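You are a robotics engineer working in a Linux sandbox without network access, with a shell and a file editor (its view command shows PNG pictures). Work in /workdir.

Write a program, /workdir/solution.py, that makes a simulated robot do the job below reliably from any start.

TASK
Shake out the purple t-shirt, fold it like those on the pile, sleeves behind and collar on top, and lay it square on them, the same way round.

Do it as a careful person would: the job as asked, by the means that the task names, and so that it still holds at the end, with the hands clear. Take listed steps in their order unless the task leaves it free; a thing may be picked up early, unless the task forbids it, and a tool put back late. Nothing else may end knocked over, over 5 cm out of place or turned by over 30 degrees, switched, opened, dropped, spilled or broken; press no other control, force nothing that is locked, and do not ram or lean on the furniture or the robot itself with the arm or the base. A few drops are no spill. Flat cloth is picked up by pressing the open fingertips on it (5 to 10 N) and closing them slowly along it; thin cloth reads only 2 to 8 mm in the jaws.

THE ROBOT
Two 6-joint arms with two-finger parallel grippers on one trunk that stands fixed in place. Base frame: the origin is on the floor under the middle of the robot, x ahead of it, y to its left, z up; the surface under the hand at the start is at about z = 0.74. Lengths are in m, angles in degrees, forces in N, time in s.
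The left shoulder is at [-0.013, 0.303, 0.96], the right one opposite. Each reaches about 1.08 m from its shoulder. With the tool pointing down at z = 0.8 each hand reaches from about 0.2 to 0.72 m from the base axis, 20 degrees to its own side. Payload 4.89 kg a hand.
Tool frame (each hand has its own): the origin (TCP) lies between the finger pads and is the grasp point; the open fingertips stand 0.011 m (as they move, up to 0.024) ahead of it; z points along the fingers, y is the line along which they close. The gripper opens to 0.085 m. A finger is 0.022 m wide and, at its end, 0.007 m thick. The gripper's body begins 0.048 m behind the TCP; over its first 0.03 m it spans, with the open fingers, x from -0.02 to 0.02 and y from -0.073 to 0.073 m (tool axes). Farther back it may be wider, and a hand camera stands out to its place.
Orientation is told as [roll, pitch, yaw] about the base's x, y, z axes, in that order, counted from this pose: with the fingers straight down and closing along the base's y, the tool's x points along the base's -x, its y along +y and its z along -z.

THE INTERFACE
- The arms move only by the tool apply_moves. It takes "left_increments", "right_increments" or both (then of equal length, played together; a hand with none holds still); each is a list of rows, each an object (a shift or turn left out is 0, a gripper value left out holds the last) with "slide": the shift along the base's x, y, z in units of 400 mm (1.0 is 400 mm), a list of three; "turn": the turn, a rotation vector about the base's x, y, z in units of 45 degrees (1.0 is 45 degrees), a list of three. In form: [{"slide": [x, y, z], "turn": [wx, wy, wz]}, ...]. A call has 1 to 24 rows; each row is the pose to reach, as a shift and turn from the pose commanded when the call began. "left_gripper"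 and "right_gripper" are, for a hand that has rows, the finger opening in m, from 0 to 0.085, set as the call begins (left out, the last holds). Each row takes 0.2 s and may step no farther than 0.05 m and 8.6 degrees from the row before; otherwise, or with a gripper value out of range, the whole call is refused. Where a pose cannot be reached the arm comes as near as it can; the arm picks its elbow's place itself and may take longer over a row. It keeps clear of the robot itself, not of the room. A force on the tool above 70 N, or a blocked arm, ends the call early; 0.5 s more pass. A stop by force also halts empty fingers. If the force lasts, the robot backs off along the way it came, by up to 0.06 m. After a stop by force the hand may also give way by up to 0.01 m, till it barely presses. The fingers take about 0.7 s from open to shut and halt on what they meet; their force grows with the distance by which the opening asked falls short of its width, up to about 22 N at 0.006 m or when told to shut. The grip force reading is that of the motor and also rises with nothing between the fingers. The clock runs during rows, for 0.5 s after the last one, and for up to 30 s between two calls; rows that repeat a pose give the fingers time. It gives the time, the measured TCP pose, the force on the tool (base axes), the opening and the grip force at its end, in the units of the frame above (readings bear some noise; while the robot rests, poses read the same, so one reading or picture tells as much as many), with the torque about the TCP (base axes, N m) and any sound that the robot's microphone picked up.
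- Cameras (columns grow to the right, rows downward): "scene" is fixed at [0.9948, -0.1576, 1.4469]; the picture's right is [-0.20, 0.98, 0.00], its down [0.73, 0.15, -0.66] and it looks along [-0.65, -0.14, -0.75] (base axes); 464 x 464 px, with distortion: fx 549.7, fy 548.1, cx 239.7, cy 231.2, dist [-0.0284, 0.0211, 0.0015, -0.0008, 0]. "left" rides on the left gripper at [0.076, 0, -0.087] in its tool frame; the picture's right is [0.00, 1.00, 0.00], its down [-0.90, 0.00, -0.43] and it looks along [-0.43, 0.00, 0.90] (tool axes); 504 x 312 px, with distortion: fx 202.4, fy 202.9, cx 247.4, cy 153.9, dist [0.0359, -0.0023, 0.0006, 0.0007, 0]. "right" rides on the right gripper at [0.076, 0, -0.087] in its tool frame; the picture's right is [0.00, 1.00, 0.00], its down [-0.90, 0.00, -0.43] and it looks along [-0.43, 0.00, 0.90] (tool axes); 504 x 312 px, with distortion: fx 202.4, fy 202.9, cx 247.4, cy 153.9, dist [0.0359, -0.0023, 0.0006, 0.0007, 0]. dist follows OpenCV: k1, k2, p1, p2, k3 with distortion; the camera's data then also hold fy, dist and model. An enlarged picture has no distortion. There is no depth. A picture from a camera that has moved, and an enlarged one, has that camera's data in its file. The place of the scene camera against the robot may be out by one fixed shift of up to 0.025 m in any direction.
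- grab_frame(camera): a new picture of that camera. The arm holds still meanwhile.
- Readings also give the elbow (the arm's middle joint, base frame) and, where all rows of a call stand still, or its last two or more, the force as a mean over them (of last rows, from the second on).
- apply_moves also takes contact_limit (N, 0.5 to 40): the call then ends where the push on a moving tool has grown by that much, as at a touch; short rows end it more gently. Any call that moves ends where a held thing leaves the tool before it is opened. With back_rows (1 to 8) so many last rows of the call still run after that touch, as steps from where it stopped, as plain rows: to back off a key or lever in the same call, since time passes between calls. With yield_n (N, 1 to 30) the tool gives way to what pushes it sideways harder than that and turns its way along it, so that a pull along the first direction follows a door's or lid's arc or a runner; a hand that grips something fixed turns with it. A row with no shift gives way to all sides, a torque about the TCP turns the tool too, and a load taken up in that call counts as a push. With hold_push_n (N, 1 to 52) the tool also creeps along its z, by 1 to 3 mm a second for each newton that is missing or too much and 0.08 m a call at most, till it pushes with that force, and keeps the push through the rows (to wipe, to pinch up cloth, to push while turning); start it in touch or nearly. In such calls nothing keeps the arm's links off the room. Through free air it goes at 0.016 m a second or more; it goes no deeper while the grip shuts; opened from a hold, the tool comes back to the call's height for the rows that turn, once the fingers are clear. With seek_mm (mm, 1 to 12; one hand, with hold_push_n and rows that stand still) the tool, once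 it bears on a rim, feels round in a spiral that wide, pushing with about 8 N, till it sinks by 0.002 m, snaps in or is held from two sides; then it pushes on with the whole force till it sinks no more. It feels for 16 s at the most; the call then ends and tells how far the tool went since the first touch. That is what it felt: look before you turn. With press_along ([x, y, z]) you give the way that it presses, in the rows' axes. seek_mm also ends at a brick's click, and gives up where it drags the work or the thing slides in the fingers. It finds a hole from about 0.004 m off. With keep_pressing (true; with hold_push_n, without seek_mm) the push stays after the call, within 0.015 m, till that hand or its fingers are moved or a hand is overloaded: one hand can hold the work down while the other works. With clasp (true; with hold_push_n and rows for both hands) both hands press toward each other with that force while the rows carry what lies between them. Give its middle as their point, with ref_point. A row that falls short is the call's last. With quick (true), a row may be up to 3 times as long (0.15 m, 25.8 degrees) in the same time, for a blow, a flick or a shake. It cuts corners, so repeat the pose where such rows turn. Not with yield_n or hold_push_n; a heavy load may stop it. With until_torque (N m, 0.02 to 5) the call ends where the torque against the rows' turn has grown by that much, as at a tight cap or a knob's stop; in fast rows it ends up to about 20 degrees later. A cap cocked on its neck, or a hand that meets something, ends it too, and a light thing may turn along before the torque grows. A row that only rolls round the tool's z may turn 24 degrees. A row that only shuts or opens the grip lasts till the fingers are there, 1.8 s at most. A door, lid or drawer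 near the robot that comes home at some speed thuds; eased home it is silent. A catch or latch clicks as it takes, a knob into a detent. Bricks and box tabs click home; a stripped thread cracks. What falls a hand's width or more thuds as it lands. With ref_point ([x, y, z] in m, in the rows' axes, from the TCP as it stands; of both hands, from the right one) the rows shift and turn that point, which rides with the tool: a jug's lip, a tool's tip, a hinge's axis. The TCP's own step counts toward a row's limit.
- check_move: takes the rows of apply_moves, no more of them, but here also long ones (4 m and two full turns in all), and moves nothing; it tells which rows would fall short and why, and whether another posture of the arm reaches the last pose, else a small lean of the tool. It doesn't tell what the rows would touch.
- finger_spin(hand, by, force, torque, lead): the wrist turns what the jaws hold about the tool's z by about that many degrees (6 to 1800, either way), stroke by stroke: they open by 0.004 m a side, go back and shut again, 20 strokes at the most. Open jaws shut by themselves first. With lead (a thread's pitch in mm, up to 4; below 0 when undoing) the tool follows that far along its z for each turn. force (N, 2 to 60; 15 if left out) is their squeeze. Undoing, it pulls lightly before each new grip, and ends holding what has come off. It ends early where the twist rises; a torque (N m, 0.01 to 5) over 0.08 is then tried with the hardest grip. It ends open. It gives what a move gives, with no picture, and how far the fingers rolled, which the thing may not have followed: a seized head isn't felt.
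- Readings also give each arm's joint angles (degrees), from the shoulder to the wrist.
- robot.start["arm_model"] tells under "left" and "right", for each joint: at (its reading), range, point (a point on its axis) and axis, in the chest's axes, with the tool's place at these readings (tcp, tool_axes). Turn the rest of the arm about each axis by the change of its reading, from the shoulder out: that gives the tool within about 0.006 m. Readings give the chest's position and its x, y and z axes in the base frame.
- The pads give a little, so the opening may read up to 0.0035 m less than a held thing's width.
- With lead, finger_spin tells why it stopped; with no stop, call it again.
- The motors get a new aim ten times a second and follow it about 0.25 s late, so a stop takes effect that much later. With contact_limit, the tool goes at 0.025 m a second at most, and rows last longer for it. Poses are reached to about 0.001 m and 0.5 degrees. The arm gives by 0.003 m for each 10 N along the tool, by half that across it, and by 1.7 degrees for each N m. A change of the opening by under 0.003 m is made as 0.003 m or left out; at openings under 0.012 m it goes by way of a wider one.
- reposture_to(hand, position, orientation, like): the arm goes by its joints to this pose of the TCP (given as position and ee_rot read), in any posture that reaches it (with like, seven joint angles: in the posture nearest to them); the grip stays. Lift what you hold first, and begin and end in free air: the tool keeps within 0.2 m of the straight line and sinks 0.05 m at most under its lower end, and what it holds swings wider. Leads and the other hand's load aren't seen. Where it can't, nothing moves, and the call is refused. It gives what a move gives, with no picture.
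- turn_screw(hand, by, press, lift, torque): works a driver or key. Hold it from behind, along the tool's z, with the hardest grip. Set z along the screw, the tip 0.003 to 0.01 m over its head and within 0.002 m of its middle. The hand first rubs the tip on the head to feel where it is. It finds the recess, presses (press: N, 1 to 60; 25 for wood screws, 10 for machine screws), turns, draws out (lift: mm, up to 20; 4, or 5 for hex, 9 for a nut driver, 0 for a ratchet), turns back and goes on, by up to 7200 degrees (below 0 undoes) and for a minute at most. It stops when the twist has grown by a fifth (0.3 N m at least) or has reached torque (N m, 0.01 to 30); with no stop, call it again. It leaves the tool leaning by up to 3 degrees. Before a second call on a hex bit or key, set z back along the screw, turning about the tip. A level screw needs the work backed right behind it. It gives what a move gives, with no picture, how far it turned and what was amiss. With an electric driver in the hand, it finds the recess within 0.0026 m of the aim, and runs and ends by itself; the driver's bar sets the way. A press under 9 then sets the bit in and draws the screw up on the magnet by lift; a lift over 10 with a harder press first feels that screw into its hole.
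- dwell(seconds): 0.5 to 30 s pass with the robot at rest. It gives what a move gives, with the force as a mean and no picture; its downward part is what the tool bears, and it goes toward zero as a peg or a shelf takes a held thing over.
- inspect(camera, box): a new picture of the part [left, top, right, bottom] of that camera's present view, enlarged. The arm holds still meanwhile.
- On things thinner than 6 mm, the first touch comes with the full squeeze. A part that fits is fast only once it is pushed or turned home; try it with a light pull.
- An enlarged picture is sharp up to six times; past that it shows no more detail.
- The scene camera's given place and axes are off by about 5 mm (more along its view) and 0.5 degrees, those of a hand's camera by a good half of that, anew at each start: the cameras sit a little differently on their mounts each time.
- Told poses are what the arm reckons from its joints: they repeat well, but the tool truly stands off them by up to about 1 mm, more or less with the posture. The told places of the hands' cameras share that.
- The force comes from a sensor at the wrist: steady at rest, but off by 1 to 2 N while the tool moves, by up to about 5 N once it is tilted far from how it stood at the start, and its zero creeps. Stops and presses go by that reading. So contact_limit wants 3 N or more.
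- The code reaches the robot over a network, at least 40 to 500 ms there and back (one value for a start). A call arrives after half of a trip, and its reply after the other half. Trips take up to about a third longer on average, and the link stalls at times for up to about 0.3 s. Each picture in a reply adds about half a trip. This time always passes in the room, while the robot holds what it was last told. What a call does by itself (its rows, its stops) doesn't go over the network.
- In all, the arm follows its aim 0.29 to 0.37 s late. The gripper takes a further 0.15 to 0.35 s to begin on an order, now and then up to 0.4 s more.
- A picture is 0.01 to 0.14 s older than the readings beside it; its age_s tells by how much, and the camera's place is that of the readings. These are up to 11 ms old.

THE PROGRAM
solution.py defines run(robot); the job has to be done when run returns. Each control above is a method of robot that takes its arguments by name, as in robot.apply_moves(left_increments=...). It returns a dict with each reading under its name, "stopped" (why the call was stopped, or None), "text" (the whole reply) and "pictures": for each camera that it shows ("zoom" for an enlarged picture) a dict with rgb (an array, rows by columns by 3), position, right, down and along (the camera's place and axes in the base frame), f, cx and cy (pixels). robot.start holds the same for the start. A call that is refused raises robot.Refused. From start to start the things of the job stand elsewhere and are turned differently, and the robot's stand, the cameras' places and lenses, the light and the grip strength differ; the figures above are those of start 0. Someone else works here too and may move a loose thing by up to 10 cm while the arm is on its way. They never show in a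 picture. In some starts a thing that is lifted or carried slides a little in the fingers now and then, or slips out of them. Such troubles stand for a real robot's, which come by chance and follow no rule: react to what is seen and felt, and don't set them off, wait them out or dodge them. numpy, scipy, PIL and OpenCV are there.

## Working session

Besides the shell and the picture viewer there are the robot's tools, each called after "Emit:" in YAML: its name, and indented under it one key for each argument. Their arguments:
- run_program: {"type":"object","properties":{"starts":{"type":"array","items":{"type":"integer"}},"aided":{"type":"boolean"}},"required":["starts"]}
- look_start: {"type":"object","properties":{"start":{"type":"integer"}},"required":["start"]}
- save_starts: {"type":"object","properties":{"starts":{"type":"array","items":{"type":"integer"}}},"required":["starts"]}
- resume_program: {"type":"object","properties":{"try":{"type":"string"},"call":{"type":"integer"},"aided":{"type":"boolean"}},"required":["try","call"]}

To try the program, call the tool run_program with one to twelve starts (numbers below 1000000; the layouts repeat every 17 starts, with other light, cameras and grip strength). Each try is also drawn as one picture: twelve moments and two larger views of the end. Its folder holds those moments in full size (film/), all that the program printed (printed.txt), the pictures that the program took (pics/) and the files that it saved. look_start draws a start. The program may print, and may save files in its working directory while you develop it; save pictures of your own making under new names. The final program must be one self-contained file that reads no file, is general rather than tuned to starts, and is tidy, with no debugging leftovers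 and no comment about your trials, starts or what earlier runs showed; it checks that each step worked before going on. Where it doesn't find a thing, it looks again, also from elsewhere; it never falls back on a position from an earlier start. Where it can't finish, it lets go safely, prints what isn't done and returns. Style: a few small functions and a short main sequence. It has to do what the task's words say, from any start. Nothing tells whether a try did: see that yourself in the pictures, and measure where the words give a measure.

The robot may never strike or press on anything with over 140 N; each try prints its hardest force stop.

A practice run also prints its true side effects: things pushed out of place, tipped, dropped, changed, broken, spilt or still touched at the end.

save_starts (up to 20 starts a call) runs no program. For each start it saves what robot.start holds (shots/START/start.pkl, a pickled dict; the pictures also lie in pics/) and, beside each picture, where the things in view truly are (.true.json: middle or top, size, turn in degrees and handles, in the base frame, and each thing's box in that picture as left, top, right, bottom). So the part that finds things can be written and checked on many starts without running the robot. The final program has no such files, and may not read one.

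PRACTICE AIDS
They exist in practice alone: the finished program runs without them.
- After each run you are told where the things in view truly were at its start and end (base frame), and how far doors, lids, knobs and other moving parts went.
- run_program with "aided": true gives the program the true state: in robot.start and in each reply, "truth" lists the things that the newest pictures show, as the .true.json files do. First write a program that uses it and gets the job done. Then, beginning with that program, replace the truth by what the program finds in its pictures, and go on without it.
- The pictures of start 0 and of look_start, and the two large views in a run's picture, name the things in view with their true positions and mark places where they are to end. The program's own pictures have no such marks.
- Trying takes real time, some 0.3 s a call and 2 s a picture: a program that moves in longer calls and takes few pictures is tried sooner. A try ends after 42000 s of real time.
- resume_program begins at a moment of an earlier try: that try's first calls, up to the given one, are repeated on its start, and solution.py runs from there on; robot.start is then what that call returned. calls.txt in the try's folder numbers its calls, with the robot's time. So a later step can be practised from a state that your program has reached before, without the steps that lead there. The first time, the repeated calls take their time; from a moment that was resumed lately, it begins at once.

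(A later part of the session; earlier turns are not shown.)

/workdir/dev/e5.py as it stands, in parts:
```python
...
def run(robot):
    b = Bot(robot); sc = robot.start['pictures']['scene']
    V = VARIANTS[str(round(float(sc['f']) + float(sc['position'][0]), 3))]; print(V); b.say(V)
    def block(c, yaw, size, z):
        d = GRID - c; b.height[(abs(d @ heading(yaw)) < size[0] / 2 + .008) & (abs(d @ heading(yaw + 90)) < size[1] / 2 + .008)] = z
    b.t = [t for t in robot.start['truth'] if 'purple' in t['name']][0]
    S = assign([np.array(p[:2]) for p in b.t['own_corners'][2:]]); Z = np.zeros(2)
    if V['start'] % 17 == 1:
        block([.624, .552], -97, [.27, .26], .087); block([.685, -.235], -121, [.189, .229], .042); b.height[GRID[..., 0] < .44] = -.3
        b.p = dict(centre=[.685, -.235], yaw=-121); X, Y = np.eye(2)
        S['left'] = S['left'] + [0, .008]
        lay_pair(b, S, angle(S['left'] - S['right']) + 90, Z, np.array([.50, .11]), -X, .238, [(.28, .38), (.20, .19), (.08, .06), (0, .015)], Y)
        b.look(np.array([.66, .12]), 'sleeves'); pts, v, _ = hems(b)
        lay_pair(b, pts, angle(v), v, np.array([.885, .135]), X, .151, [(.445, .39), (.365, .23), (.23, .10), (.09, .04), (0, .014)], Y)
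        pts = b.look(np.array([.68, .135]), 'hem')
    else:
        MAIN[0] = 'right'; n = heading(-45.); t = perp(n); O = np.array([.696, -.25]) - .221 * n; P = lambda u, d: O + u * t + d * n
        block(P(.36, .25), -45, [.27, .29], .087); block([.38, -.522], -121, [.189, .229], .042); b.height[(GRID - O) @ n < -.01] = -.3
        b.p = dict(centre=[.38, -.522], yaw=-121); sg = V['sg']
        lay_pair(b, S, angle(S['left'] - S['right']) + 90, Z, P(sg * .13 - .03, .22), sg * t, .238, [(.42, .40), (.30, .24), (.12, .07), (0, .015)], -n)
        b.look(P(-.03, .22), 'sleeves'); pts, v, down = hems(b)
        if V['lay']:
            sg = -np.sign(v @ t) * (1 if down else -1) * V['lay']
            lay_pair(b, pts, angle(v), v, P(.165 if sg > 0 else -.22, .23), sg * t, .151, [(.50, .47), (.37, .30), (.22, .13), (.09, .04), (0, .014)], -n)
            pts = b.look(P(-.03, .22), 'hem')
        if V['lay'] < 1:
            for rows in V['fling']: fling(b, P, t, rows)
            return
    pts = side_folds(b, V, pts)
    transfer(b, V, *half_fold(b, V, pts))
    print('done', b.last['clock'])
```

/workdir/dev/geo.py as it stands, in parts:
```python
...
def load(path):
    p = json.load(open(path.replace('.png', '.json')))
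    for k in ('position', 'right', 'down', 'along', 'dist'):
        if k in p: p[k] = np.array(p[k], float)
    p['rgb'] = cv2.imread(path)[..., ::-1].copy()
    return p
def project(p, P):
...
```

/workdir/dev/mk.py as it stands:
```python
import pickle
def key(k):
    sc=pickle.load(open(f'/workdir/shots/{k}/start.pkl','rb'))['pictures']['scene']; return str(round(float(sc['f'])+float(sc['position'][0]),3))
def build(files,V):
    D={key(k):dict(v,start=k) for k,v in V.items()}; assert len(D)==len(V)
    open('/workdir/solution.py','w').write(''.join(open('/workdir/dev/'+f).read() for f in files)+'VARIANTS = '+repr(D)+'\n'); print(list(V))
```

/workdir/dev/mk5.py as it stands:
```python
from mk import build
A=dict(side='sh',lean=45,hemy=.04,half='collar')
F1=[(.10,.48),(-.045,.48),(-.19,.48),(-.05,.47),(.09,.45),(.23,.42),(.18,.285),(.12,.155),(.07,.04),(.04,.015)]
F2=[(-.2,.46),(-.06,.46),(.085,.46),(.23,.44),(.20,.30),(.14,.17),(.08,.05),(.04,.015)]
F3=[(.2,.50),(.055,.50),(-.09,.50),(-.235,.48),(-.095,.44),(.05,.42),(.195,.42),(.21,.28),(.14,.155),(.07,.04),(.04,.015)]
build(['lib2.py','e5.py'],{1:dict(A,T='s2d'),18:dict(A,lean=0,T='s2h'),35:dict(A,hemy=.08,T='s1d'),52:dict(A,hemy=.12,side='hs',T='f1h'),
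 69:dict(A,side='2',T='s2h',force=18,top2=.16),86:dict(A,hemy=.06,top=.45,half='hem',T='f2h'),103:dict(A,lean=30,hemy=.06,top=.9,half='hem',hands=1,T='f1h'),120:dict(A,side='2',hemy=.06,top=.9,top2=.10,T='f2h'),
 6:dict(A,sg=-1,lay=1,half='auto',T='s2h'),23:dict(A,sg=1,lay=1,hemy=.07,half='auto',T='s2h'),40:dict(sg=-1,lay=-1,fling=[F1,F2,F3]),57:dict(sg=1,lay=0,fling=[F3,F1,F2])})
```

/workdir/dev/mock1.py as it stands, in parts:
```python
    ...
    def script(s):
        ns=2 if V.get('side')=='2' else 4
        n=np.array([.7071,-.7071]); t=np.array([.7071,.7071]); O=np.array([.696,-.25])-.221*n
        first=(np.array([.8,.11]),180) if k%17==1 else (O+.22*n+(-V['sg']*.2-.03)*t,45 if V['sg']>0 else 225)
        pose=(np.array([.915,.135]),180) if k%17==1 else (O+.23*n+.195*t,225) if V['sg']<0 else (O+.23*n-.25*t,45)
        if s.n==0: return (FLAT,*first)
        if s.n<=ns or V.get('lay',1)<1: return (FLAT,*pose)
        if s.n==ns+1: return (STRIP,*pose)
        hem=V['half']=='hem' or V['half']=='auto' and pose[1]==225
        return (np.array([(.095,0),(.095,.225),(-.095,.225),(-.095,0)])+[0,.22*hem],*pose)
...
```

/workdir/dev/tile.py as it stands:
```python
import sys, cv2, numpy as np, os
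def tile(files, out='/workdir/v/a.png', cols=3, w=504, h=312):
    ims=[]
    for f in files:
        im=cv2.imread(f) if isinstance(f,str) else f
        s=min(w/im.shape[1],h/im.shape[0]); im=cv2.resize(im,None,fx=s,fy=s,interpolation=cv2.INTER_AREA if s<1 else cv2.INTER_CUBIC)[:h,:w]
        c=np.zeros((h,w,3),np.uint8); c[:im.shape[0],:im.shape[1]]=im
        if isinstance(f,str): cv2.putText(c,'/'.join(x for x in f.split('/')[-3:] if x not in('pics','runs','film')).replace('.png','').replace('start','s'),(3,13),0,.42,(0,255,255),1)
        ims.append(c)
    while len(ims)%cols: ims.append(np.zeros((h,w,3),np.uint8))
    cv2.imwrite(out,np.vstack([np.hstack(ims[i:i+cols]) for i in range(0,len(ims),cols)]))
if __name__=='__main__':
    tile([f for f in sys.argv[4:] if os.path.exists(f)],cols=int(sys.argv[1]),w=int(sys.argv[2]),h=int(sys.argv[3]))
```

```bash
cd /workdir/dev; grep -A22 "trouble" /tmp/mock/log6.txt | cut -c1-150 | head -64; grep -A22 "trouble" /tmp/mock/log23.txt | cut -c1-150; grep -m1 -A28 "trouble 0.064" /tmp/mock/log40.txt | cut -c1-150
```

```text
   plan trouble 0.026
left [[  0.702  -0.032   0.      0.      0.    -45.126]
 [  0.7    -0.03    0.14    0.      0.    -45.126]
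 [  0.535  -0.214   0.43   -4.591   4.601 -45.063]
 [  0.359  -0.386   0.47   -4.596  22.981 -45.   ]
 [  0.451  -0.295   0.3    -4.596   4.596 -45.   ]
 [  0.557  -0.188   0.13    0.      0.    -45.   ]
 [  0.649  -0.097   0.04    0.      0.    -45.   ]
 [  0.712  -0.033   0.014   0.      0.    -45.   ]]
right [[  0.912  -0.243   0.      9.172  -9.213 -45.126]
 [  0.914  -0.244   0.14    0.      0.    -45.126]
 [  0.738  -0.417   0.43    0.      0.    -45.063]
 [  0.572  -0.6     0.47    0.      0.    -45.   ]
 [  0.664  -0.508   0.3     0.      0.    -45.   ]
 [  0.77   -0.402   0.13    0.      0.    -45.   ]
 [  0.862  -0.31    0.04    0.      0.    -45.   ]
 [  0.926  -0.246   0.014 -13.789 -13.789 -45.   ]]
[pressed] t=25.3 r=1  | l [ 0.702 -0.032  0.006] [  0   0 -45] Fz0.0 w0.04 | r [ 0.912 -0.243  0.008] [  9  -9 -45] Fz0.0 w0.04
[pinched] t=26.8 r=1  | l [ 0.688 -0.046  0.006] [  0   0 -45] Fz0.0 w0.002 | r [ 0.898 -0.257  0.008] [  9  -9 -45] Fz0.0 w0.002
[half] t=31.5 r=1  | l [ 0.359 -0.386  0.47 ] [ -5  23 -45] Fz0.0 w0.002 | r [ 0.572 -0.6    0.47 ] [  0   0 -45] Fz0.0 w0.002
[carried] t=36.0 r=1  | l [ 0.712 -0.033  0.014] [  0   0 -45] Fz0.0 w0.002 | r [ 0.926 -0.246  0.014] [-14 -14 -45] Fz0.0 w0.002
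   T hem [[0.726, -0.005, 0.748], [0.954, -0.232, 0.748], [0.43, -0.182, 0.748], [0.777, -0.529, 0.748]] [0.538, -0.421, 0.748] 0 0
   fold s -1 0.227 0.332
--
   plan trouble 0.068
left [[  0.779  -0.075   0.      0.      0.    -45.   ]
 [  0.732  -0.122   0.054  -4.596  -4.596 -45.   ]
 [  0.699  -0.155   0.098  -4.596  -4.596 -45.   ]
 [  0.666  -0.188   0.132  -9.192  -9.192 -45.   ]
 [  0.633  -0.221   0.153 -13.789 -13.789 -45.   ]
 [  0.6    -0.254   0.142 -18.385 -18.385 -45.   ]
 [  0.567  -0.287   0.117 -18.385 -18.385 -45.   ]
 [  0.534  -0.32    0.083 -27.577 -18.385 -45.   ]
 [  0.501  -0.353   0.042 -36.77  -18.385 -45.   ]]
right [[  0.884  -0.182   0.      9.192  -9.192 135.   ]
 [  0.837  -0.229   0.054   4.596 -13.789 135.   ]
 [  0.804  -0.262   0.098  -0.    -18.385 135.   ]
 [  0.772  -0.294   0.132 -13.789 -22.981 135.   ]
 [  0.739  -0.327   0.153 -13.789 -32.173 135.   ]
 [  0.706  -0.36    0.142  -9.192 -36.77  135.   ]
 [  0.674  -0.392   0.117 -13.789 -41.366 135.   ]
 [  0.641  -0.425   0.083 -13.789 -41.366 135.   ]
 [  0.608  -0.458   0.042 -18.385 -36.77  135.   ]]
[pressed] t=96.1 r=1  | l [ 0.779 -0.075  0.01 ] [  0   0 -45] Fz0.0 w0.04 | r [ 0.884 -0.182  0.012] [  9  -9 135] Fz0.0 w0.04
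[pinched] t=97.6 r=1  | l [ 0.765 -0.089  0.01 ] [  0   0 -45] Fz0.0 w0.002 | r [ 0.87  -0.196  0.012] [  9  -9 135] Fz0.0 w0.002
[half] t=100.1 r=1  | l [ 0.633 -0.221  0.153] [-14 -14 -45] Fz0.0 w0.002 | r [ 0.739 -0.327  0.153] [-14 -32 135] Fz0.0 w0.002
[carried] t=102.6 r=1  | l [ 0.501 -0.353  0.042] [-37 -18 -45] Fz0.0 w0.002 | r [ 0.608 -0.458  0.042] [-18 -37 135] Fz0.0 w0.002
   plan trouble 0.035
left [[  0.77   -0.082   0.      0.      0.    -45.   ]
 [  0.723  -0.129   0.054  -4.596  -4.596 -45.   ]
 [  0.69   -0.162   0.098  -4.596  -4.596 -45.   ]
 [  0.658  -0.194   0.132  -9.192  -9.192 -45.   ]
 [  0.625  -0.227   0.153 -13.789 -13.789 -45.   ]
 [  0.592  -0.26    0.142 -18.385 -18.385 -45.   ]
 [  0.56   -0.292   0.117 -22.981 -13.789 -45.   ]
 [  0.527  -0.325   0.083 -27.577 -18.385 -45.   ]
 [  0.494  -0.358   0.042 -36.77  -18.385 -45.   ]]
right [[  0.878  -0.19    0.      9.192  -9.192 135.   ]
 [  0.831  -0.237   0.054   4.596 -13.789 135.   ]
 [  0.798  -0.27    0.098  -0.    -18.385 135.   ]
 [  0.766  -0.302   0.132  -4.596 -22.981 135.   ]
 [  0.733  -0.335   0.153 -13.789 -32.173 135.   ]
 [  0.7    -0.368   0.142  -9.192 -36.77  135.   ]
 [  0.668  -0.4     0.117 -13.789 -32.173 135.   ]
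 [  0.635  -0.433   0.083  -9.192 -36.77  135.   ]
 [  0.602  -0.466   0.042 -18.385 -36.77  135.   ]]
[pressed] t=95.7 r=1  | l [ 0.77  -0.082  0.01 ] [  0   0 -45] Fz0.0 w0.04 | r [ 0.878 -0.19   0.012] [  9  -9 135] Fz0.0 w0.04
[pinched] t=97.2 r=1  | l [ 0.756 -0.096  0.01 ] [  0   0 -45] Fz0.0 w0.002 | r [ 0.864 -0.204  0.012] [  9  -9 135] Fz0.0 w0.002
[half] t=99.7 r=1  | l [ 0.625 -0.227  0.153] [-14 -14 -45] Fz0.0 w0.002 | r [ 0.733 -0.335  0.153] [-14 -32 135] Fz0.0 w0.002
[carried] t=102.2 r=1  | l [ 0.494 -0.358  0.042] [-37 -18 -45] Fz0.0 w0.002 | r [ 0.602 -0.466  0.042] [-18 -37 135] Fz0.0 w0.002
   plan trouble 0.064
left [[   0.726   -0.022    0.       0.       0.     -44.874]
 [   0.726   -0.022    0.15     0.       0.     -44.874]
 [   0.831    0.023    0.4    -13.014   12.986  -89.937]
 [   0.703   -0.072    0.48   -13.789   13.789 -135.   ]
 [   0.601    0.031    0.48    -4.596    4.596 -135.   ]
 [   0.498    0.133    0.48     0.      -0.    -135.   ]
 [   0.597    0.034    0.47     0.      -0.    -135.   ]
 [   0.696   -0.065    0.45    -9.192    9.192 -135.   ]
 [   0.795   -0.164    0.42   -22.981   22.981 -135.   ]
 [   0.76    -0.128    0.285   -9.192    9.192 -135.   ]
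 [   0.717   -0.086    0.155    0.      -0.    -135.   ]
 [   0.682   -0.051    0.04     0.      -0.    -135.   ]
 [   0.661   -0.029    0.015    0.      -0.    -135.   ]]
right [[  0.937  -0.232   0.     -0.      0.    135.126]
 [  0.937  -0.232   0.15   -4.586  -4.606 135.126]
 [  0.832  -0.277   0.4    -6.5    -0.007  90.063]
 [  0.49   -0.285   0.48    0.      0.     45.   ]
 [  0.387  -0.183   0.48    0.      0.     45.   ]
 [  0.284  -0.08    0.48    0.      0.     45.   ]
 [  0.383  -0.179   0.47    0.      0.     45.   ]
 [  0.482  -0.278   0.45    0.      0.     45.   ]
 [  0.581  -0.377   0.42    0.      0.     45.   ]
 [  0.546  -0.342   0.285   0.      0.     45.   ]
 [  0.504  -0.299   0.155   0.      0.     45.   ]
 [  0.468  -0.264   0.04    0.      0.     45.   ]
 [  0.447  -0.243   0.015   0.      0.     45.   ]]
[pressed] t=45.1 r=1  | l [ 0.726 -0.022  0.006] [  0   0 -45] Fz0.0 w0.04 | r [ 0.937 -0.232  0.006] [  0   0 135] Fz0.0 w0.04
[pinched] t=46.6 r=1  | l [ 0.712 -0.036  0.006] [  0   0 -45] Fz0.0 w0.002 | r [ 0.923 -0.246  0.006] [  0   0 135] Fz0.0 w0.002
```

```bash
cd /workdir; cat > dev/ov2.py <<'E'
import sys,glob; sys.path.insert(0,'/workdir/dev')
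from geo import *; from tile import tile
n=np.array([.7071,-.7071]); t=np.array([.7071,.7071]); O=np.array([.696,-.25])-.221*n
ims=[]
for k,cam in ((6,'left'),(23,'left'),(40,'left'),(57,'right')):
    p=load(f'/workdir/shots/{k}/pics/000_{cam}.png')
    D,U=np.meshgrid(np.arange(.7,-.1,-.002),np.arange(.6,-.6,-.002),indexing='ij')
    XY=O+U[...,None]*t+D[...,None]*n
    uv=np.nan_to_num(project(p,np.dstack([XY,np.full_like(U,.825 if cam=='left' else .78)])),nan=-9).astype(np.float32)
    im=cv2.remap(p['rgb'],uv[...,0],uv[...,1],cv2.INTER_LINEAR)[...,::-1].copy()
    im[::50]=(0,120,120); im[:,::50]=(0,120,120); im[:,300]=im[350]=(0,255,255); ims.append(im)
tile(ims,cols=2,w=600,h=400)
E
python3 dev/ov2.py
```

```text
(no output)
```

View /workdir/v/a.png

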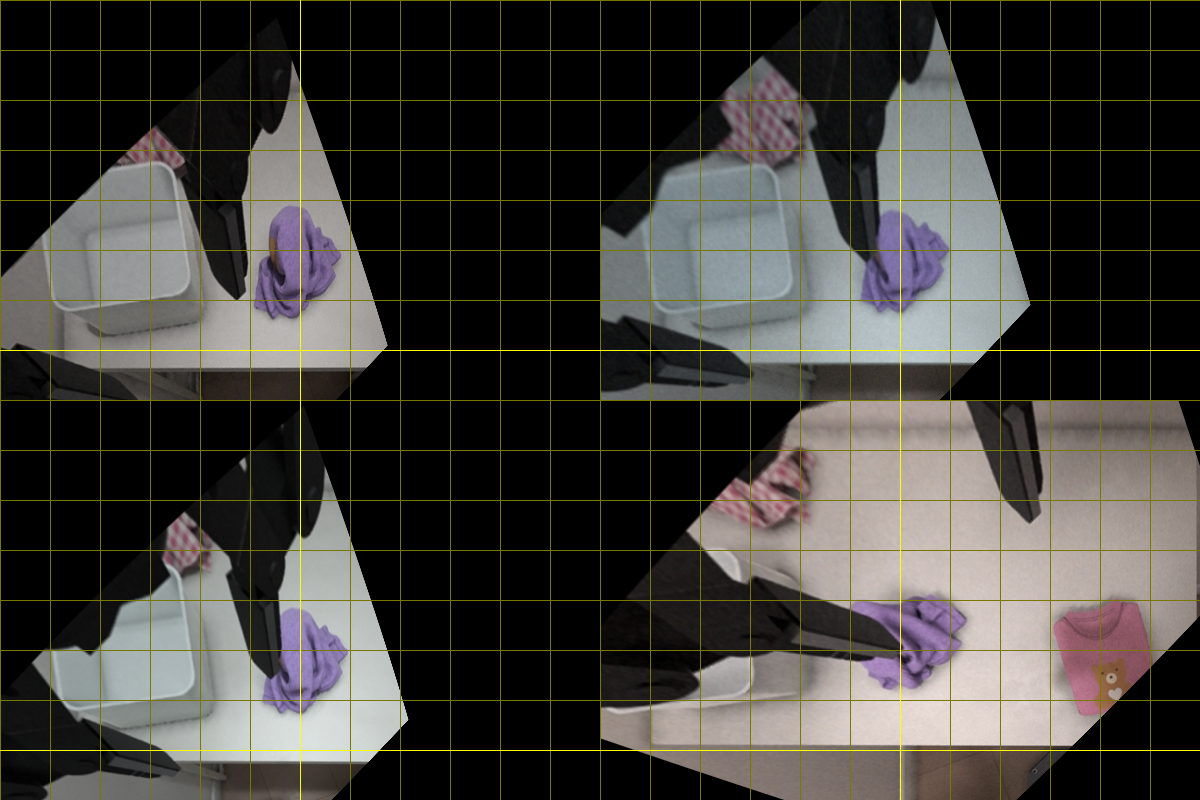

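```bash
cd /workdir/dev; sed -i 's/block(P(.36, .25), -45, \[.27, .29\], .087)/block(P(.372, .235), -37, [.26, .27], .087)/; s/P(sg \* .13 - .03, .22)/P(sg * .15 - .04, .22)/; s/P(.165 if sg > 0 else -.22, .23)/P(.125 if sg > 0 else -.24, .24)/' e5.py; sed -i 's/O+.23\*n+.195\*t/O+.24*n+.155*t/; s/O+.23\*n-.25\*t/O+.24*n-.27*t/; s/(-V\[.sg.\]\*.2-.03)/(-V["sg"]*.185-.04)/' mock1.py; sed -i "s/print(V); b.say(V)/b.say(V)/" e5.py; python3 mk5.py; for k in 1 6 23 40 57; do python3 mock1.py $k 2>&1 | tail -2 | tr '\n' ' '; grep -E "trouble" /tmp/mock/log.txt | tr '\n' ' '; echo; done
```

```text
[1, 18, 35, 52, 69, 86, 103, 120, 6, 23, 40, 57]
done 120.4 cpu 1.9    plan trouble 0.000    plan trouble 0.004 
done 127.0 cpu 2.0 
done 126.8 cpu 1.7    plan trouble 0.000 
cpu 2.3 
cpu 1.6 
```

Emit:
run_program:
  starts: [1,18,35,52,69,86,103,120,6,23,40,57]
  aided: true

```text
start 1: the program ran to its end; ended at 146 s after 72 calls; force stops 0; side effects: none; picture: runs/009_start1/film.png
truly, at the start (base frame, m): purple t-shirt middle [0.669, 0.165, 0.772], its own corners (two of the hem, then the upper outer ends) [[0.59, 0.159, 0.741], [0.662, 0.168, 0.741], [0.718, 0.066, 0.741], [0.614, 0.241, 0.741]], the middle of its top edge [0.753, 0.141, 0.745], 20% lying open; folded pink t-shirt middle [0.685, -0.235, 0.771], turned -121.0 degrees; washing tub middle [0.624, 0.552, 0.782], turned -97.0 degrees; folded yellow t-shirt middle [0.682, -0.236, 0.75], turned -122.0 degrees
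truly, at the end (base frame, m): purple t-shirt middle [0.666, -0.235, 0.794], its own corners (two of the hem, then the upper outer ends) [[0.784, -0.147, 0.749], [0.728, -0.347, 0.797], [0.686, -0.207, 0.787], [0.677, -0.236, 0.791]], the middle of its top edge [0.737, -0.286, 0.787], 31% lying open; washing tub middle [0.624, 0.552, 0.782], turned -97.0 degrees; folded pink t-shirt middle [0.684, -0.236, 0.771], turned -121.0 degrees; folded yellow t-shirt middle [0.682, -0.236, 0.75], turned -122.0 degrees
done 145.5

start 18: the program ran to its end; ended at 156 s after 72 calls; force stops 0; side effects: none; picture: runs/009_start18/film.png
truly, at the start (base frame, m): purple t-shirt middle [0.669, 0.165, 0.772], its own corners (two of the hem, then the upper outer ends) [[0.59, 0.159, 0.741], [0.662, 0.168, 0.741], [0.718, 0.066, 0.741], [0.614, 0.241, 0.741]], the middle of its top edge [0.753, 0.141, 0.745], 20% lying open; folded pink t-shirt middle [0.685, -0.235, 0.771], turned -121.0 degrees; washing tub middle [0.624, 0.552, 0.782], turned -97.0 degrees; folded yellow t-shirt middle [0.682, -0.236, 0.75], turned -122.0 degrees; gingham towel middle [1.001, 0.504, 0.761], its own corners [[0.99, 0.529, 0.741], [1.072, 0.379, 0.746], [0.933, 0.4, 0.741], [0.963, 0.668, 0.743]], 21% lying open
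truly, at the end (base frame, m): purple t-shirt middle [0.655, -0.149, 0.78], its own corners (two of the hem, then the upper outer ends) [[0.803, -0.094, 0.742], [0.72, -0.363, 0.797], [0.685, -0.178, 0.787], [0.643, -0.102, 0.79]], the middle of its top edge [0.699, -0.046, 0.771], 39% lying open; washing tub middle [0.624, 0.552, 0.782], turned -97.0 degrees; folded pink t-shirt middle [0.685, -0.235, 0.771], turned -121.0 degrees; folded yellow t-shirt middle [0.682, -0.236, 0.75], turned -122.0 degrees
done 155.6

start 35: the program ran to its end; ended at 140 s after 72 calls; force stops 0; side effects: none; picture: runs/009_start35/film.png
truly, at the start (base frame, m): purple t-shirt middle [0.669, 0.165, 0.772], its own corners (two of the hem, then the upper outer ends) [[0.59, 0.159, 0.741], [0.662, 0.168, 0.741], [0.718, 0.066, 0.741], [0.614, 0.241, 0.741]], the middle of its top edge [0.753, 0.141, 0.745], 20% lying open; washing tub middle [0.624, 0.552, 0.782], turned -97.0 degrees; folded pink t-shirt middle [0.685, -0.235, 0.771], turned -121.0 degrees; folded yellow t-shirt middle [0.682, -0.236, 0.75], turned -122.0 degrees
truly, at the end (base frame, m): purple t-shirt middle [0.699, -0.217, 0.794], its own corners (two of the hem, then the upper outer ends) [[0.849, -0.14, 0.75], [0.65, -0.262, 0.783], [0.655, -0.207, 0.786], [0.689, -0.174, 0.801]], the middle of its top edge [0.784, -0.276, 0.796], 31% lying open; washing tub middle [0.624, 0.552, 0.782], turned -97.0 degrees; folded pink t-shirt middle [0.684, -0.235, 0.771], turned -121.0 degrees; folded yellow t-shirt middle [0.682, -0.236, 0.75], turned -122.0 degrees
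done 139.4

start 52: the program ran to its end; ended at 131 s after 72 calls; force stops 0; side effects: none; picture: runs/009_start52/film.png
truly, at the start (base frame, m): purple t-shirt middle [0.669, 0.165, 0.772], its own corners (two of the hem, then the upper outer ends) [[0.59, 0.159, 0.741], [0.662, 0.168, 0.741], [0.718, 0.066, 0.741], [0.614, 0.241, 0.741]], the middle of its top edge [0.753, 0.141, 0.745], 20% lying open; folded pink t-shirt middle [0.685, -0.235, 0.771], turned -121.0 degrees; folded yellow t-shirt middle [0.682, -0.236, 0.75], turned -122.0 degrees; washing tub middle [0.624, 0.552, 0.782], turned -97.0 degrees
truly, at the end (base frame, m): purple t-shirt middle [0.697, -0.242, 0.804], its own corners (two of the hem, then the upper outer ends) [[0.799, -0.172, 0.766], [0.752, -0.173, 0.782], [0.717, -0.285, 0.79], [0.63, -0.259, 0.808]], the middle of its top edge [0.765, -0.301, 0.816], 22% lying open; washing tub middle [0.624, 0.552, 0.782], turned -97.0 degrees; folded pink t-shirt middle [0.685, -0.235, 0.771], turned -121.0 degrees; folded yellow t-shirt middle [0.682, -0.236, 0.75], turned -122.0 degrees
done 131.0

start 69: the program ran to its end; ended at 119 s after 56 calls; force stops 0; side effects: none; picture: runs/009_start69/film.png
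truly, at the start (base frame, m): purple t-shirt middle [0.669, 0.165, 0.772], its own corners (two of the hem, then the upper outer ends) [[0.59, 0.159, 0.741], [0.662, 0.168, 0.741], [0.718, 0.066, 0.741], [0.614, 0.241, 0.741]], the middle of its top edge [0.753, 0.141, 0.745], 20% lying open; washing tub middle [0.624, 0.552, 0.782], turned -97.0 degrees; folded pink t-shirt middle [0.685, -0.235, 0.771], turned -121.0 degrees; folded yellow t-shirt middle [0.682, -0.236, 0.75], turned -122.0 degrees
truly, at the end (base frame, m): purple t-shirt middle [0.689, -0.211, 0.788], its own corners (two of the hem, then the upper outer ends) [[0.833, -0.143, 0.742], [0.686, -0.33, 0.783], [0.634, -0.279, 0.804], [0.73, -0.073, 0.75]], the middle of its top edge [0.759, -0.29, 0.798], 34% lying open; washing tub middle [0.624, 0.552, 0.782], turned -97.0 degrees; folded pink t-shirt middle [0.685, -0.235, 0.771], turned -121.0 degrees; folded yellow t-shirt middle [0.682, -0.236, 0.75], turned -122.0 degrees
done 118.9

start 86: the program ran to its end; ended at 156 s after 72 calls; force stops 0; side effects: none; picture: runs/009_start86/film.png
truly, at the start (base frame, m): purple t-shirt middle [0.669, 0.165, 0.772], its own corners (two of the hem, then the upper outer ends) [[0.59, 0.159, 0.741], [0.662, 0.168, 0.741], [0.718, 0.066, 0.741], [0.614, 0.241, 0.741]], the middle of its top edge [0.753, 0.141, 0.745], 20% lying open; washing tub middle [0.624, 0.552, 0.782], turned -97.0 degrees; folded pink t-shirt middle [0.685, -0.235, 0.771], turned -121.0 degrees; folded yellow t-shirt middle [0.682, -0.236, 0.75], turned -122.0 degrees
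truly, at the end (base frame, m): purple t-shirt middle [0.682, -0.221, 0.79], its own corners (two of the hem, then the upper outer ends) [[0.82, -0.186, 0.756], [0.703, -0.361, 0.777], [0.641, -0.225, 0.795], [0.729, -0.22, 0.788]], the middle of its top edge [0.784, -0.281, 0.783], 34% lying open; washing tub middle [0.624, 0.552, 0.782], turned -97.0 degrees; folded pink t-shirt middle [0.685, -0.235, 0.771], turned -121.0 degrees; folded yellow t-shirt middle [0.682, -0.236, 0.75], turned -122.0 degrees
done 155.5

start 103: the program ran to its end; ended at 126 s after 72 calls; force stops 0; side effects: none; picture: runs/009_start103/film.png
truly, at the start (base frame, m): purple t-shirt middle [0.669, 0.165, 0.772], its own corners (two of the hem, then the upper outer ends) [[0.59, 0.159, 0.741], [0.662, 0.168, 0.741], [0.718, 0.066, 0.741], [0.614, 0.241, 0.741]], the middle of its top edge [0.753, 0.141, 0.745], 20% lying open; folded pink t-shirt middle [0.685, -0.235, 0.771], turned -121.0 degrees; washing tub middle [0.624, 0.552, 0.782], turned -97.0 degrees; folded yellow t-shirt middle [0.682, -0.236, 0.75], turned -122.0 degrees
truly, at the end (base frame, m): purple t-shirt middle [0.687, -0.231, 0.8], its own corners (two of the hem, then the upper outer ends) [[0.785, -0.164, 0.789], [0.721, -0.366, 0.768], [0.726, -0.192, 0.805], [0.723, -0.237, 0.805]], the middle of its top edge [0.784, -0.291, 0.784], 28% lying open; washing tub middle [0.624, 0.552, 0.782], turned -97.0 degrees; folded pink t-shirt middle [0.685, -0.235, 0.771], turned -121.0 degrees; folded yellow t-shirt middle [0.682, -0.236, 0.75], turned -122.0 degrees
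done 125.9

start 120: the program ran to its end; ended at 114 s after 56 calls; force stops 0; side effects: none; picture: runs/009_start120/film.png
truly, at the start (base frame, m): purple t-shirt middle [0.669, 0.165, 0.772], its own corners (two of the hem, then the upper outer ends) [[0.59, 0.159, 0.741], [0.662, 0.168, 0.741], [0.718, 0.066, 0.741], [0.614, 0.241, 0.741]], the middle of its top edge [0.753, 0.141, 0.745], 20% lying open; washing tub middle [0.624, 0.552, 0.782], turned -97.0 degrees; folded pink t-shirt middle [0.685, -0.235, 0.771], turned -121.0 degrees; folded yellow t-shirt middle [0.682, -0.236, 0.75], turned -122.0 degrees
truly, at the end (base frame, m): purple t-shirt middle [0.684, -0.249, 0.796], its own corners (two of the hem, then the upper outer ends) [[0.832, -0.243, 0.778], [0.742, -0.342, 0.792], [0.667, -0.286, 0.786], [0.685, -0.24, 0.795]], the middle of its top edge [0.757, -0.294, 0.795], 28% lying open; washing tub middle [0.624, 0.552, 0.782], turned -97.0 degrees; folded pink t-shirt middle [0.681, -0.242, 0.771], turned -130.0 degrees; folded yellow t-shirt middle [0.707, -0.274, 0.75], turned -132.0 degrees
done 113.8

start 6: the program ran to its end; ended at 138 s after 72 calls; force stops 0; side effects: none; picture: runs/009_start6/film.png
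truly, at the start (base frame, m): purple t-shirt middle [0.696, -0.25, 0.772], its own corners (two of the hem, then the upper outer ends) [[0.636, -0.199, 0.741], [0.693, -0.243, 0.741], [0.661, -0.354, 0.741], [0.711, -0.158, 0.741]], the middle of its top edge [0.739, -0.327, 0.745], 20% lying open; folded pink t-shirt middle [0.38, -0.522, 0.771], turned -121.0 degrees; folded yellow t-shirt middle [0.384, -0.524, 0.75], turned -122.0 degrees
truly, at the end (base frame, m): purple t-shirt middle [0.351, -0.569, 0.788], its own corners (two of the hem, then the upper outer ends) [[0.369, -0.675, 0.742], [0.496, -0.587, 0.799], [0.393, -0.564, 0.794], [0.369, -0.568, 0.792]], the middle of its top edge [0.413, -0.633, 0.796], 27% lying open; folded pink t-shirt middle [0.38, -0.522, 0.771], turned -121.0 degrees; folded yellow t-shirt middle [0.384, -0.524, 0.75], turned -122.0 degrees
done 137.9

start 23: the program ran to its end; ended at 142 s after 72 calls; force stops 0; side effects: none; picture: runs/009_start23/film.png
truly, at the start (base frame, m): purple t-shirt middle [0.696, -0.25, 0.772], its own corners (two of the hem, then the upper outer ends) [[0.636, -0.199, 0.741], [0.693, -0.243, 0.741], [0.661, -0.354, 0.741], [0.711, -0.158, 0.741]], the middle of its top edge [0.739, -0.327, 0.745], 20% lying open; folded pink t-shirt middle [0.38, -0.522, 0.771], turned -121.0 degrees; folded yellow t-shirt middle [0.384, -0.524, 0.75], turned -122.0 degrees
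truly, at the end (base frame, m): purple t-shirt middle [0.325, -0.533, 0.792], its own corners (two of the hem, then the upper outer ends) [[0.344, -0.69, 0.742], [0.35, -0.627, 0.777], [0.357, -0.401, 0.797], [0.344, -0.542, 0.804]], the middle of its top edge [0.376, -0.446, 0.783], 30% lying open; folded pink t-shirt middle [0.38, -0.522, 0.771], turned -121.0 degrees; folded yellow t-shirt middle [0.384, -0.524, 0.75], turned -122.0 degrees
done 142.1

start 40: the program ran to its end; ended at 105 s after 50 calls; force stops 0; side effects: none; picture: runs/009_start40/film.png
truly, at the start (base frame, m): purple t-shirt middle [0.696, -0.25, 0.772], its own corners (two of the hem, then the upper outer ends) [[0.636, -0.199, 0.741], [0.693, -0.243, 0.741], [0.661, -0.354, 0.741], [0.711, -0.158, 0.741]], the middle of its top edge [0.739, -0.327, 0.745], 20% lying open; folded pink t-shirt middle [0.38, -0.522, 0.771], turned -121.0 degrees; folded yellow t-shirt middle [0.384, -0.524, 0.75], turned -122.0 degrees
truly, at the end (base frame, m): purple t-shirt middle [0.656, -0.247, 0.747], its own corners (two of the hem, then the upper outer ends) [[0.666, -0.021, 0.743], [0.446, -0.238, 0.754], [0.567, -0.481, 0.747], [0.828, -0.188, 0.748]], the middle of its top edge [0.767, -0.372, 0.742], 81% lying open

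start 57: the program ran to its end; ended at 87 s after 40 calls; force stops 0; side effects: none; picture: runs/009_start57/film.png
truly, at the start (base frame, m): purple t-shirt middle [0.696, -0.25, 0.772], its own corners (two of the hem, then the upper outer ends) [[0.636, -0.199, 0.741], [0.693, -0.243, 0.741], [0.661, -0.354, 0.741], [0.711, -0.158, 0.741]], the middle of its top edge [0.739, -0.327, 0.745], 20% lying open; folded pink t-shirt middle [0.38, -0.522, 0.771], turned -121.0 degrees; folded yellow t-shirt middle [0.384, -0.524, 0.75], turned -122.0 degrees
truly, at the end (base frame, m): purple t-shirt middle [0.644, -0.207, 0.748], its own corners (two of the hem, then the upper outer ends) [[0.654, -0.019, 0.746], [0.423, -0.229, 0.742], [0.588, -0.388, 0.747], [0.766, -0.115, 0.747]], the middle of its top edge [0.794, -0.312, 0.742], 69% lying open
```

```bash
cd /workdir; ls runs/009_start1; cat > dev/vs.py <<'E'
import sys,glob; sys.path.insert(0,'/workdir/dev')
from tile import *
run=sys.argv[1]; cols=int(sys.argv[2]); w=int(sys.argv[3]); rows=[]; skip=int(sys.argv[4])
for s in sys.argv[5:]:
    fs=sorted(glob.glob(f'/workdir/runs/{run}_start{s}/**/v[0-9]*.png',recursive=True))[skip:][-cols:] if skip<0 else sorted(glob.glob(f'/workdir/runs/{run}_start{s}/**/v[0-9]*.png',recursive=True))[skip:skip+cols]
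    for f in fs:
        im=cv2.imread(f); im=np.clip(im*(200/max(60,np.percentile(im,90))),0,255).astype(np.uint8); cv2.putText(im,s+' '+os.path.basename(f)[1:-4],(3,18),0,.65,(0,0,255),2); rows.append(im)
    rows+=[np.zeros((w,w,3),np.uint8)]*(-len(fs)%cols)
tile(rows,cols=cols,w=w,h=w)
E
python3 dev/vs.py 009 7 260 1 1 18 35 52 86 103
```

```text
calls.txt
film
film.png
log.txt
pics
printed.txt
solution.py
v01_sleeves.png
v02_hem.png
v03_sides.png
v04_sideh.png
v05_sides.png
v06_sideh.png
v07_half.png
v08_placed.png
```

View /workdir/v/a.png

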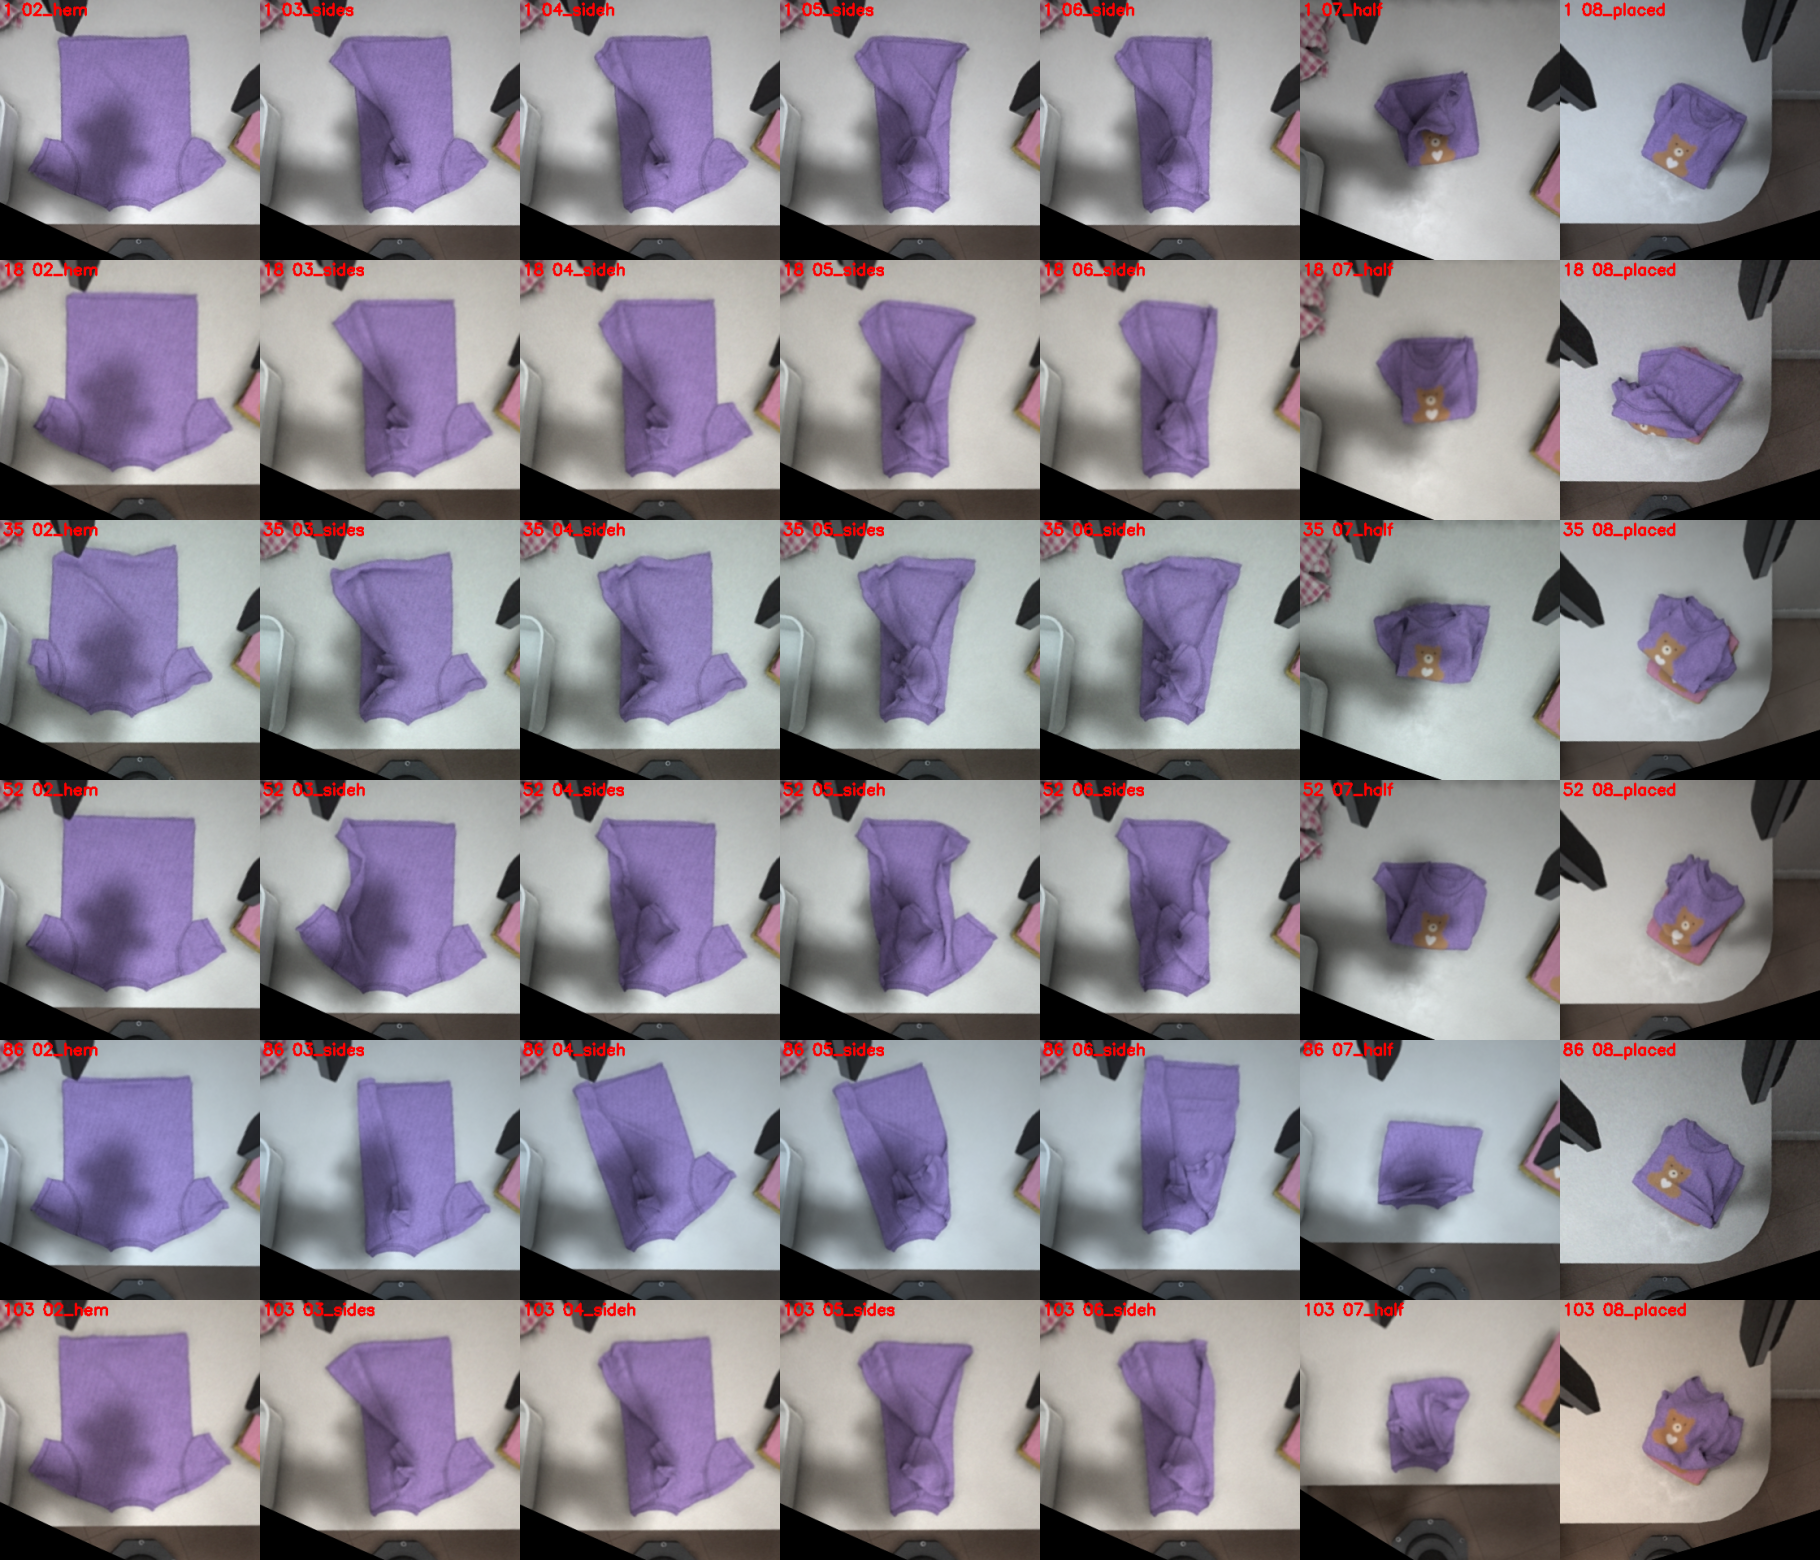

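```bash
cd /workdir; python3 dev/vs.py 009 8 230 0 69 120 6 23 40 57; for s in 1 86; do grep -v "   T " runs/009_start$s/log.txt | sed -n 9,45p | sed 's/| r \[ 0.4[34][0-9]* *-0.4[34].*//' | cut -c1-175; done
```

```text
[carried] t=38.1 r=980  | l [0.884 0.286 0.015] [  0   0 -90] Fz-0.4 w0.003 | r [ 0.883 -0.016  0.014] [ 0 -6 90] Fz0.9 w0.003
   fold s -1 0.226 0.309
[pressed] t=50.9 r=1116  | l [0.584 0.364 0.003] [  0  -6 -88] Fz4.8 w0.0403 
[pinched] t=53.8 r=1174  | l [0.585 0.365 0.004] [  0  -6 -88] Fz6.2 w0.0033 
[carried] t=57.0 r=1261  | l [0.592 0.115 0.03 ] [  2 -39 -88] Fz-1.0 w0.0033 
   fold h -1 0.124 0.046
[pressed] t=66.9 r=1409  | l [0.852 0.272 0.002] [0 0 2] Fz7.1 w0.0407 
[pinched] t=68.3 r=1450  | l [0.853 0.252 0.003] [-1  0  2] Fz8.5 w0.0022 
[carried] t=70.3 r=1503  | l [0.852 0.238 0.024] [  2 -39   2] Fz-0.7 w0.0022 
   fold s 1 0.219 0.31
[pressed] t=81.2 r=1614  | l [ 0.602 -0.08   0.002] [0 0 2] Fz6.0 w0.04 
[pinched] t=82.6 r=1648  | l [ 0.601 -0.061  0.004] [0 0 2] Fz7.5 w0.0037 
[carried] t=85.9 r=1725  | l [0.592 0.146 0.029] [-1 39  2] Fz1.7 w0.0033 
   fold h 1 0.137 0.029
[pressed] t=95.3 r=1817  | l [0.881 0.013 0.003] [-7  0  2] Fz2.9 w0.04 
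[pinched] t=97.3 r=1861  | l [0.881 0.034 0.004] [-6  0  2] Fz7.5 w0.0044 
[carried] t=100.3 r=1925  | l [0.876 0.07  0.022] [-2 39  2] Fz1.1 w0.0044 
   strip 0.204 0.419
   plan trouble 0.000
[pressed] t=111.5 r=2010  | l [0.493 0.187 0.004] [  0   0 -89] Fz4.7 w0.0403 | r [0.506 0.068 0.006] [  0 -13  91] Fz2.0 w0.0396
[pinched] t=113.5 r=2063  | l [0.514 0.188 0.005] [  0   0 -89] Fz9.9 w0.0 | r [0.527 0.069 0.006] [  0 -13  91] Fz9.1 w0.0041
[STOP] t=114.9 r=2098 stopped in row 3 (left hand): the held thing left the tool; the commanded pose i | l [0.577 0.189 0.068] [  7   0 -89] Fz0.1 w0.0 | r [0.586 0.067 0.067]
   SHORT left [  0.702   0.191   0.153  19.496   0.375 -88.898] [  0.577   0.189   0.068   7.001   0.01  -89.094] clock: 114.9
left_position: [0.5796, 0.189, 0.8307]
left_ee_rot: [-7.0, 0.1, -89.1]
left_ft_force: [0.5, 0.7, 0.1]
left_ft_torque: [-0.09, 0.05, 0.01]
left_gripper_width: 0.0
left_grip_force: 28.4
left_joint angles: [9.8, 26.1, 0.0, 105.3, 124.5, 88.8, -79.3]
left_elbow: [0.243, 0.3809, 1.3417]
righ
   SHORT right [  0.704   0.07    0.153  19.746 -12.623  91.102] [ 0.586  0.067  0.067 13.268 -5.997 91.118] clock: 114.9
left_position: [0.5796, 0.189, 0.8307]
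left_ee_rot: [-7.0, 0.1, -89.1]
left_ft_force: [0.5, 0.7, 0.1]
left_ft_torque: [-0.09, 0.05, 0.01]
[carried] t=40.7 r=1021  | l [0.884 0.286 0.014] [  0   0 -90] Fz-0.4 w0.0032 | r [ 0.885 -0.016  0.014] [ 0 -6 90] Fz0.0 w0.0032
   fold s -1 0.222 0.318
[pressed] t=52.4 r=1140  | l [0.586 0.361 0.003] [  0  -7 -89] Fz1.3 w0.0403 
[pinched] t=55.5 r=1218  | l [0.587 0.361 0.004] [  0  -6 -89] Fz6.6 w0.0038 
[carried] t=58.9 r=1320  | l [0.591 0.118 0.031] [  1 -39 -88] Fz1.0 w0.0038 
   fold h -1 0.06 0.059
[pressed] t=69.5 r=1461  | l [0.85  0.206 0.005] [-1  0  1] Fz4.0 w0.04 
[pinched] t=71.1 r=1518  | l [0.85  0.186 0.006] [0 0 1] Fz6.6 w0.0038 
[carried] t=74.2 r=1618  | l [0.846 0.297 0.024] [-1 39  2] Fz-1.2 w0.0035 
   fold s 1 0.18 0.258
[pressed] t=85.4 r=1714  | l [ 0.657 -0.04   0.001] [0 0 1] Fz4.2 w0.0403 
[pinched] t=87.0 r=1752  | l [ 0.657 -0.02   0.003] [0 0 1] Fz7.9 w0.0026 
[carried] t=89.3 r=1801  | l [0.652 0.106 0.03 ] [-1 39  2] Fz-0.9 w0.0026 
   fold h 1 0.062 0.066
[pressed] t=99.7 r=1896  | l [0.846 0.083 0.001] [0 0 2] Fz4.2 w0.04 
[pinched] t=101.4 r=1936  | l [0.846 0.102 0.003] [0 0 2] Fz6.6 w0.0026 
[carried] t=104.2 r=2001  | l [ 0.847 -0.006  0.022] [-18 -33   1] Fz0.7 w0.0026 
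   strip 0.224 0.415
   plan trouble 0.008
[pressed] t=116.0 r=2110  | l [0.956 0.175 0.008] [  3  32 -95] Fz5.5 w0.0403 | r [ 0.932 -0.009  0.011] [ -3 -32  85] Fz1.5 w0.04
[pinched] t=118.4 r=2167  | l [0.937 0.175 0.01 ] [  3  32 -95] Fz7.6 w0.0038 | r [ 0.912 -0.004  0.009] [ -3 -32  85] Fz4.9 w0.0038
[half] t=121.5 r=2252  | l [0.76  0.197 0.148] [-19   1 -95] Fz-0.2 w0.0038 | r [0.744 0.005 0.151] [-19   2  85] Fz0.3 w0.0038
[carried] t=124.7 r=2337  | l [0.585 0.213 0.042] [-39   3 -95] Fz0.4 w0.0038 | r [0.575 0.019 0.043] [-39   4  85] Fz1.1 w0.0035
   package 0.229 0.204
[pressed] t=137.2 r=2483  | l [0.731 0.197 0.007] [  0   0 -96] Fz5.4 w0.04 | r [0.713 0.013 0.004] [ 0  0 85] Fz10.9 w0.0403
[pinched] t=140.1 r=2605  | l [0.713 0.199 0.008] [  0   0 -96] Fz9.5 w0.0067 | r [0.696 0.015 0.006] [ 0  0 85] Fz15.5 w0.0064
   SHORT right [ 0.742 -0.377  0.241  0.     0.    59.   ] [ 0.74  -0.378  0.233  0.378  0.239 58.799] clock: 145.0
left_position: [0.8248, -0.2123, 0.9953]
left_ee_rot: [32.2, 0.2, -121.0]
left_ft_force: [0.4, 0.4, -0.1]
left_ft_torque: [-0.11, 0.15, -0.04]
left_gripper_width: 0.0064
left_grip_force: 30.2
left_joint angles: [32.0, 62.8, 0.0, 28.3, 123.3, 90.6, -89.3]
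left_elbow: [0.377, 0.214, 1.153
[half] t=145.0 r=2714  | l [ 0.835 -0.219  0.236] [ -28   16 -121] Fz-0.1 w0.0064 | r [ 0.74  -0.378  0.233] [ 0  0 59] Fz0.0 w0.0061
[carried] t=149.4 r=2792  | l [ 0.674 -0.12   0.074] [ -33   20 -121] Fz0.0 w0.0064 | r [ 0.578 -0.279  0.075] [-28  17  59] Fz0.5 w0.0058
```

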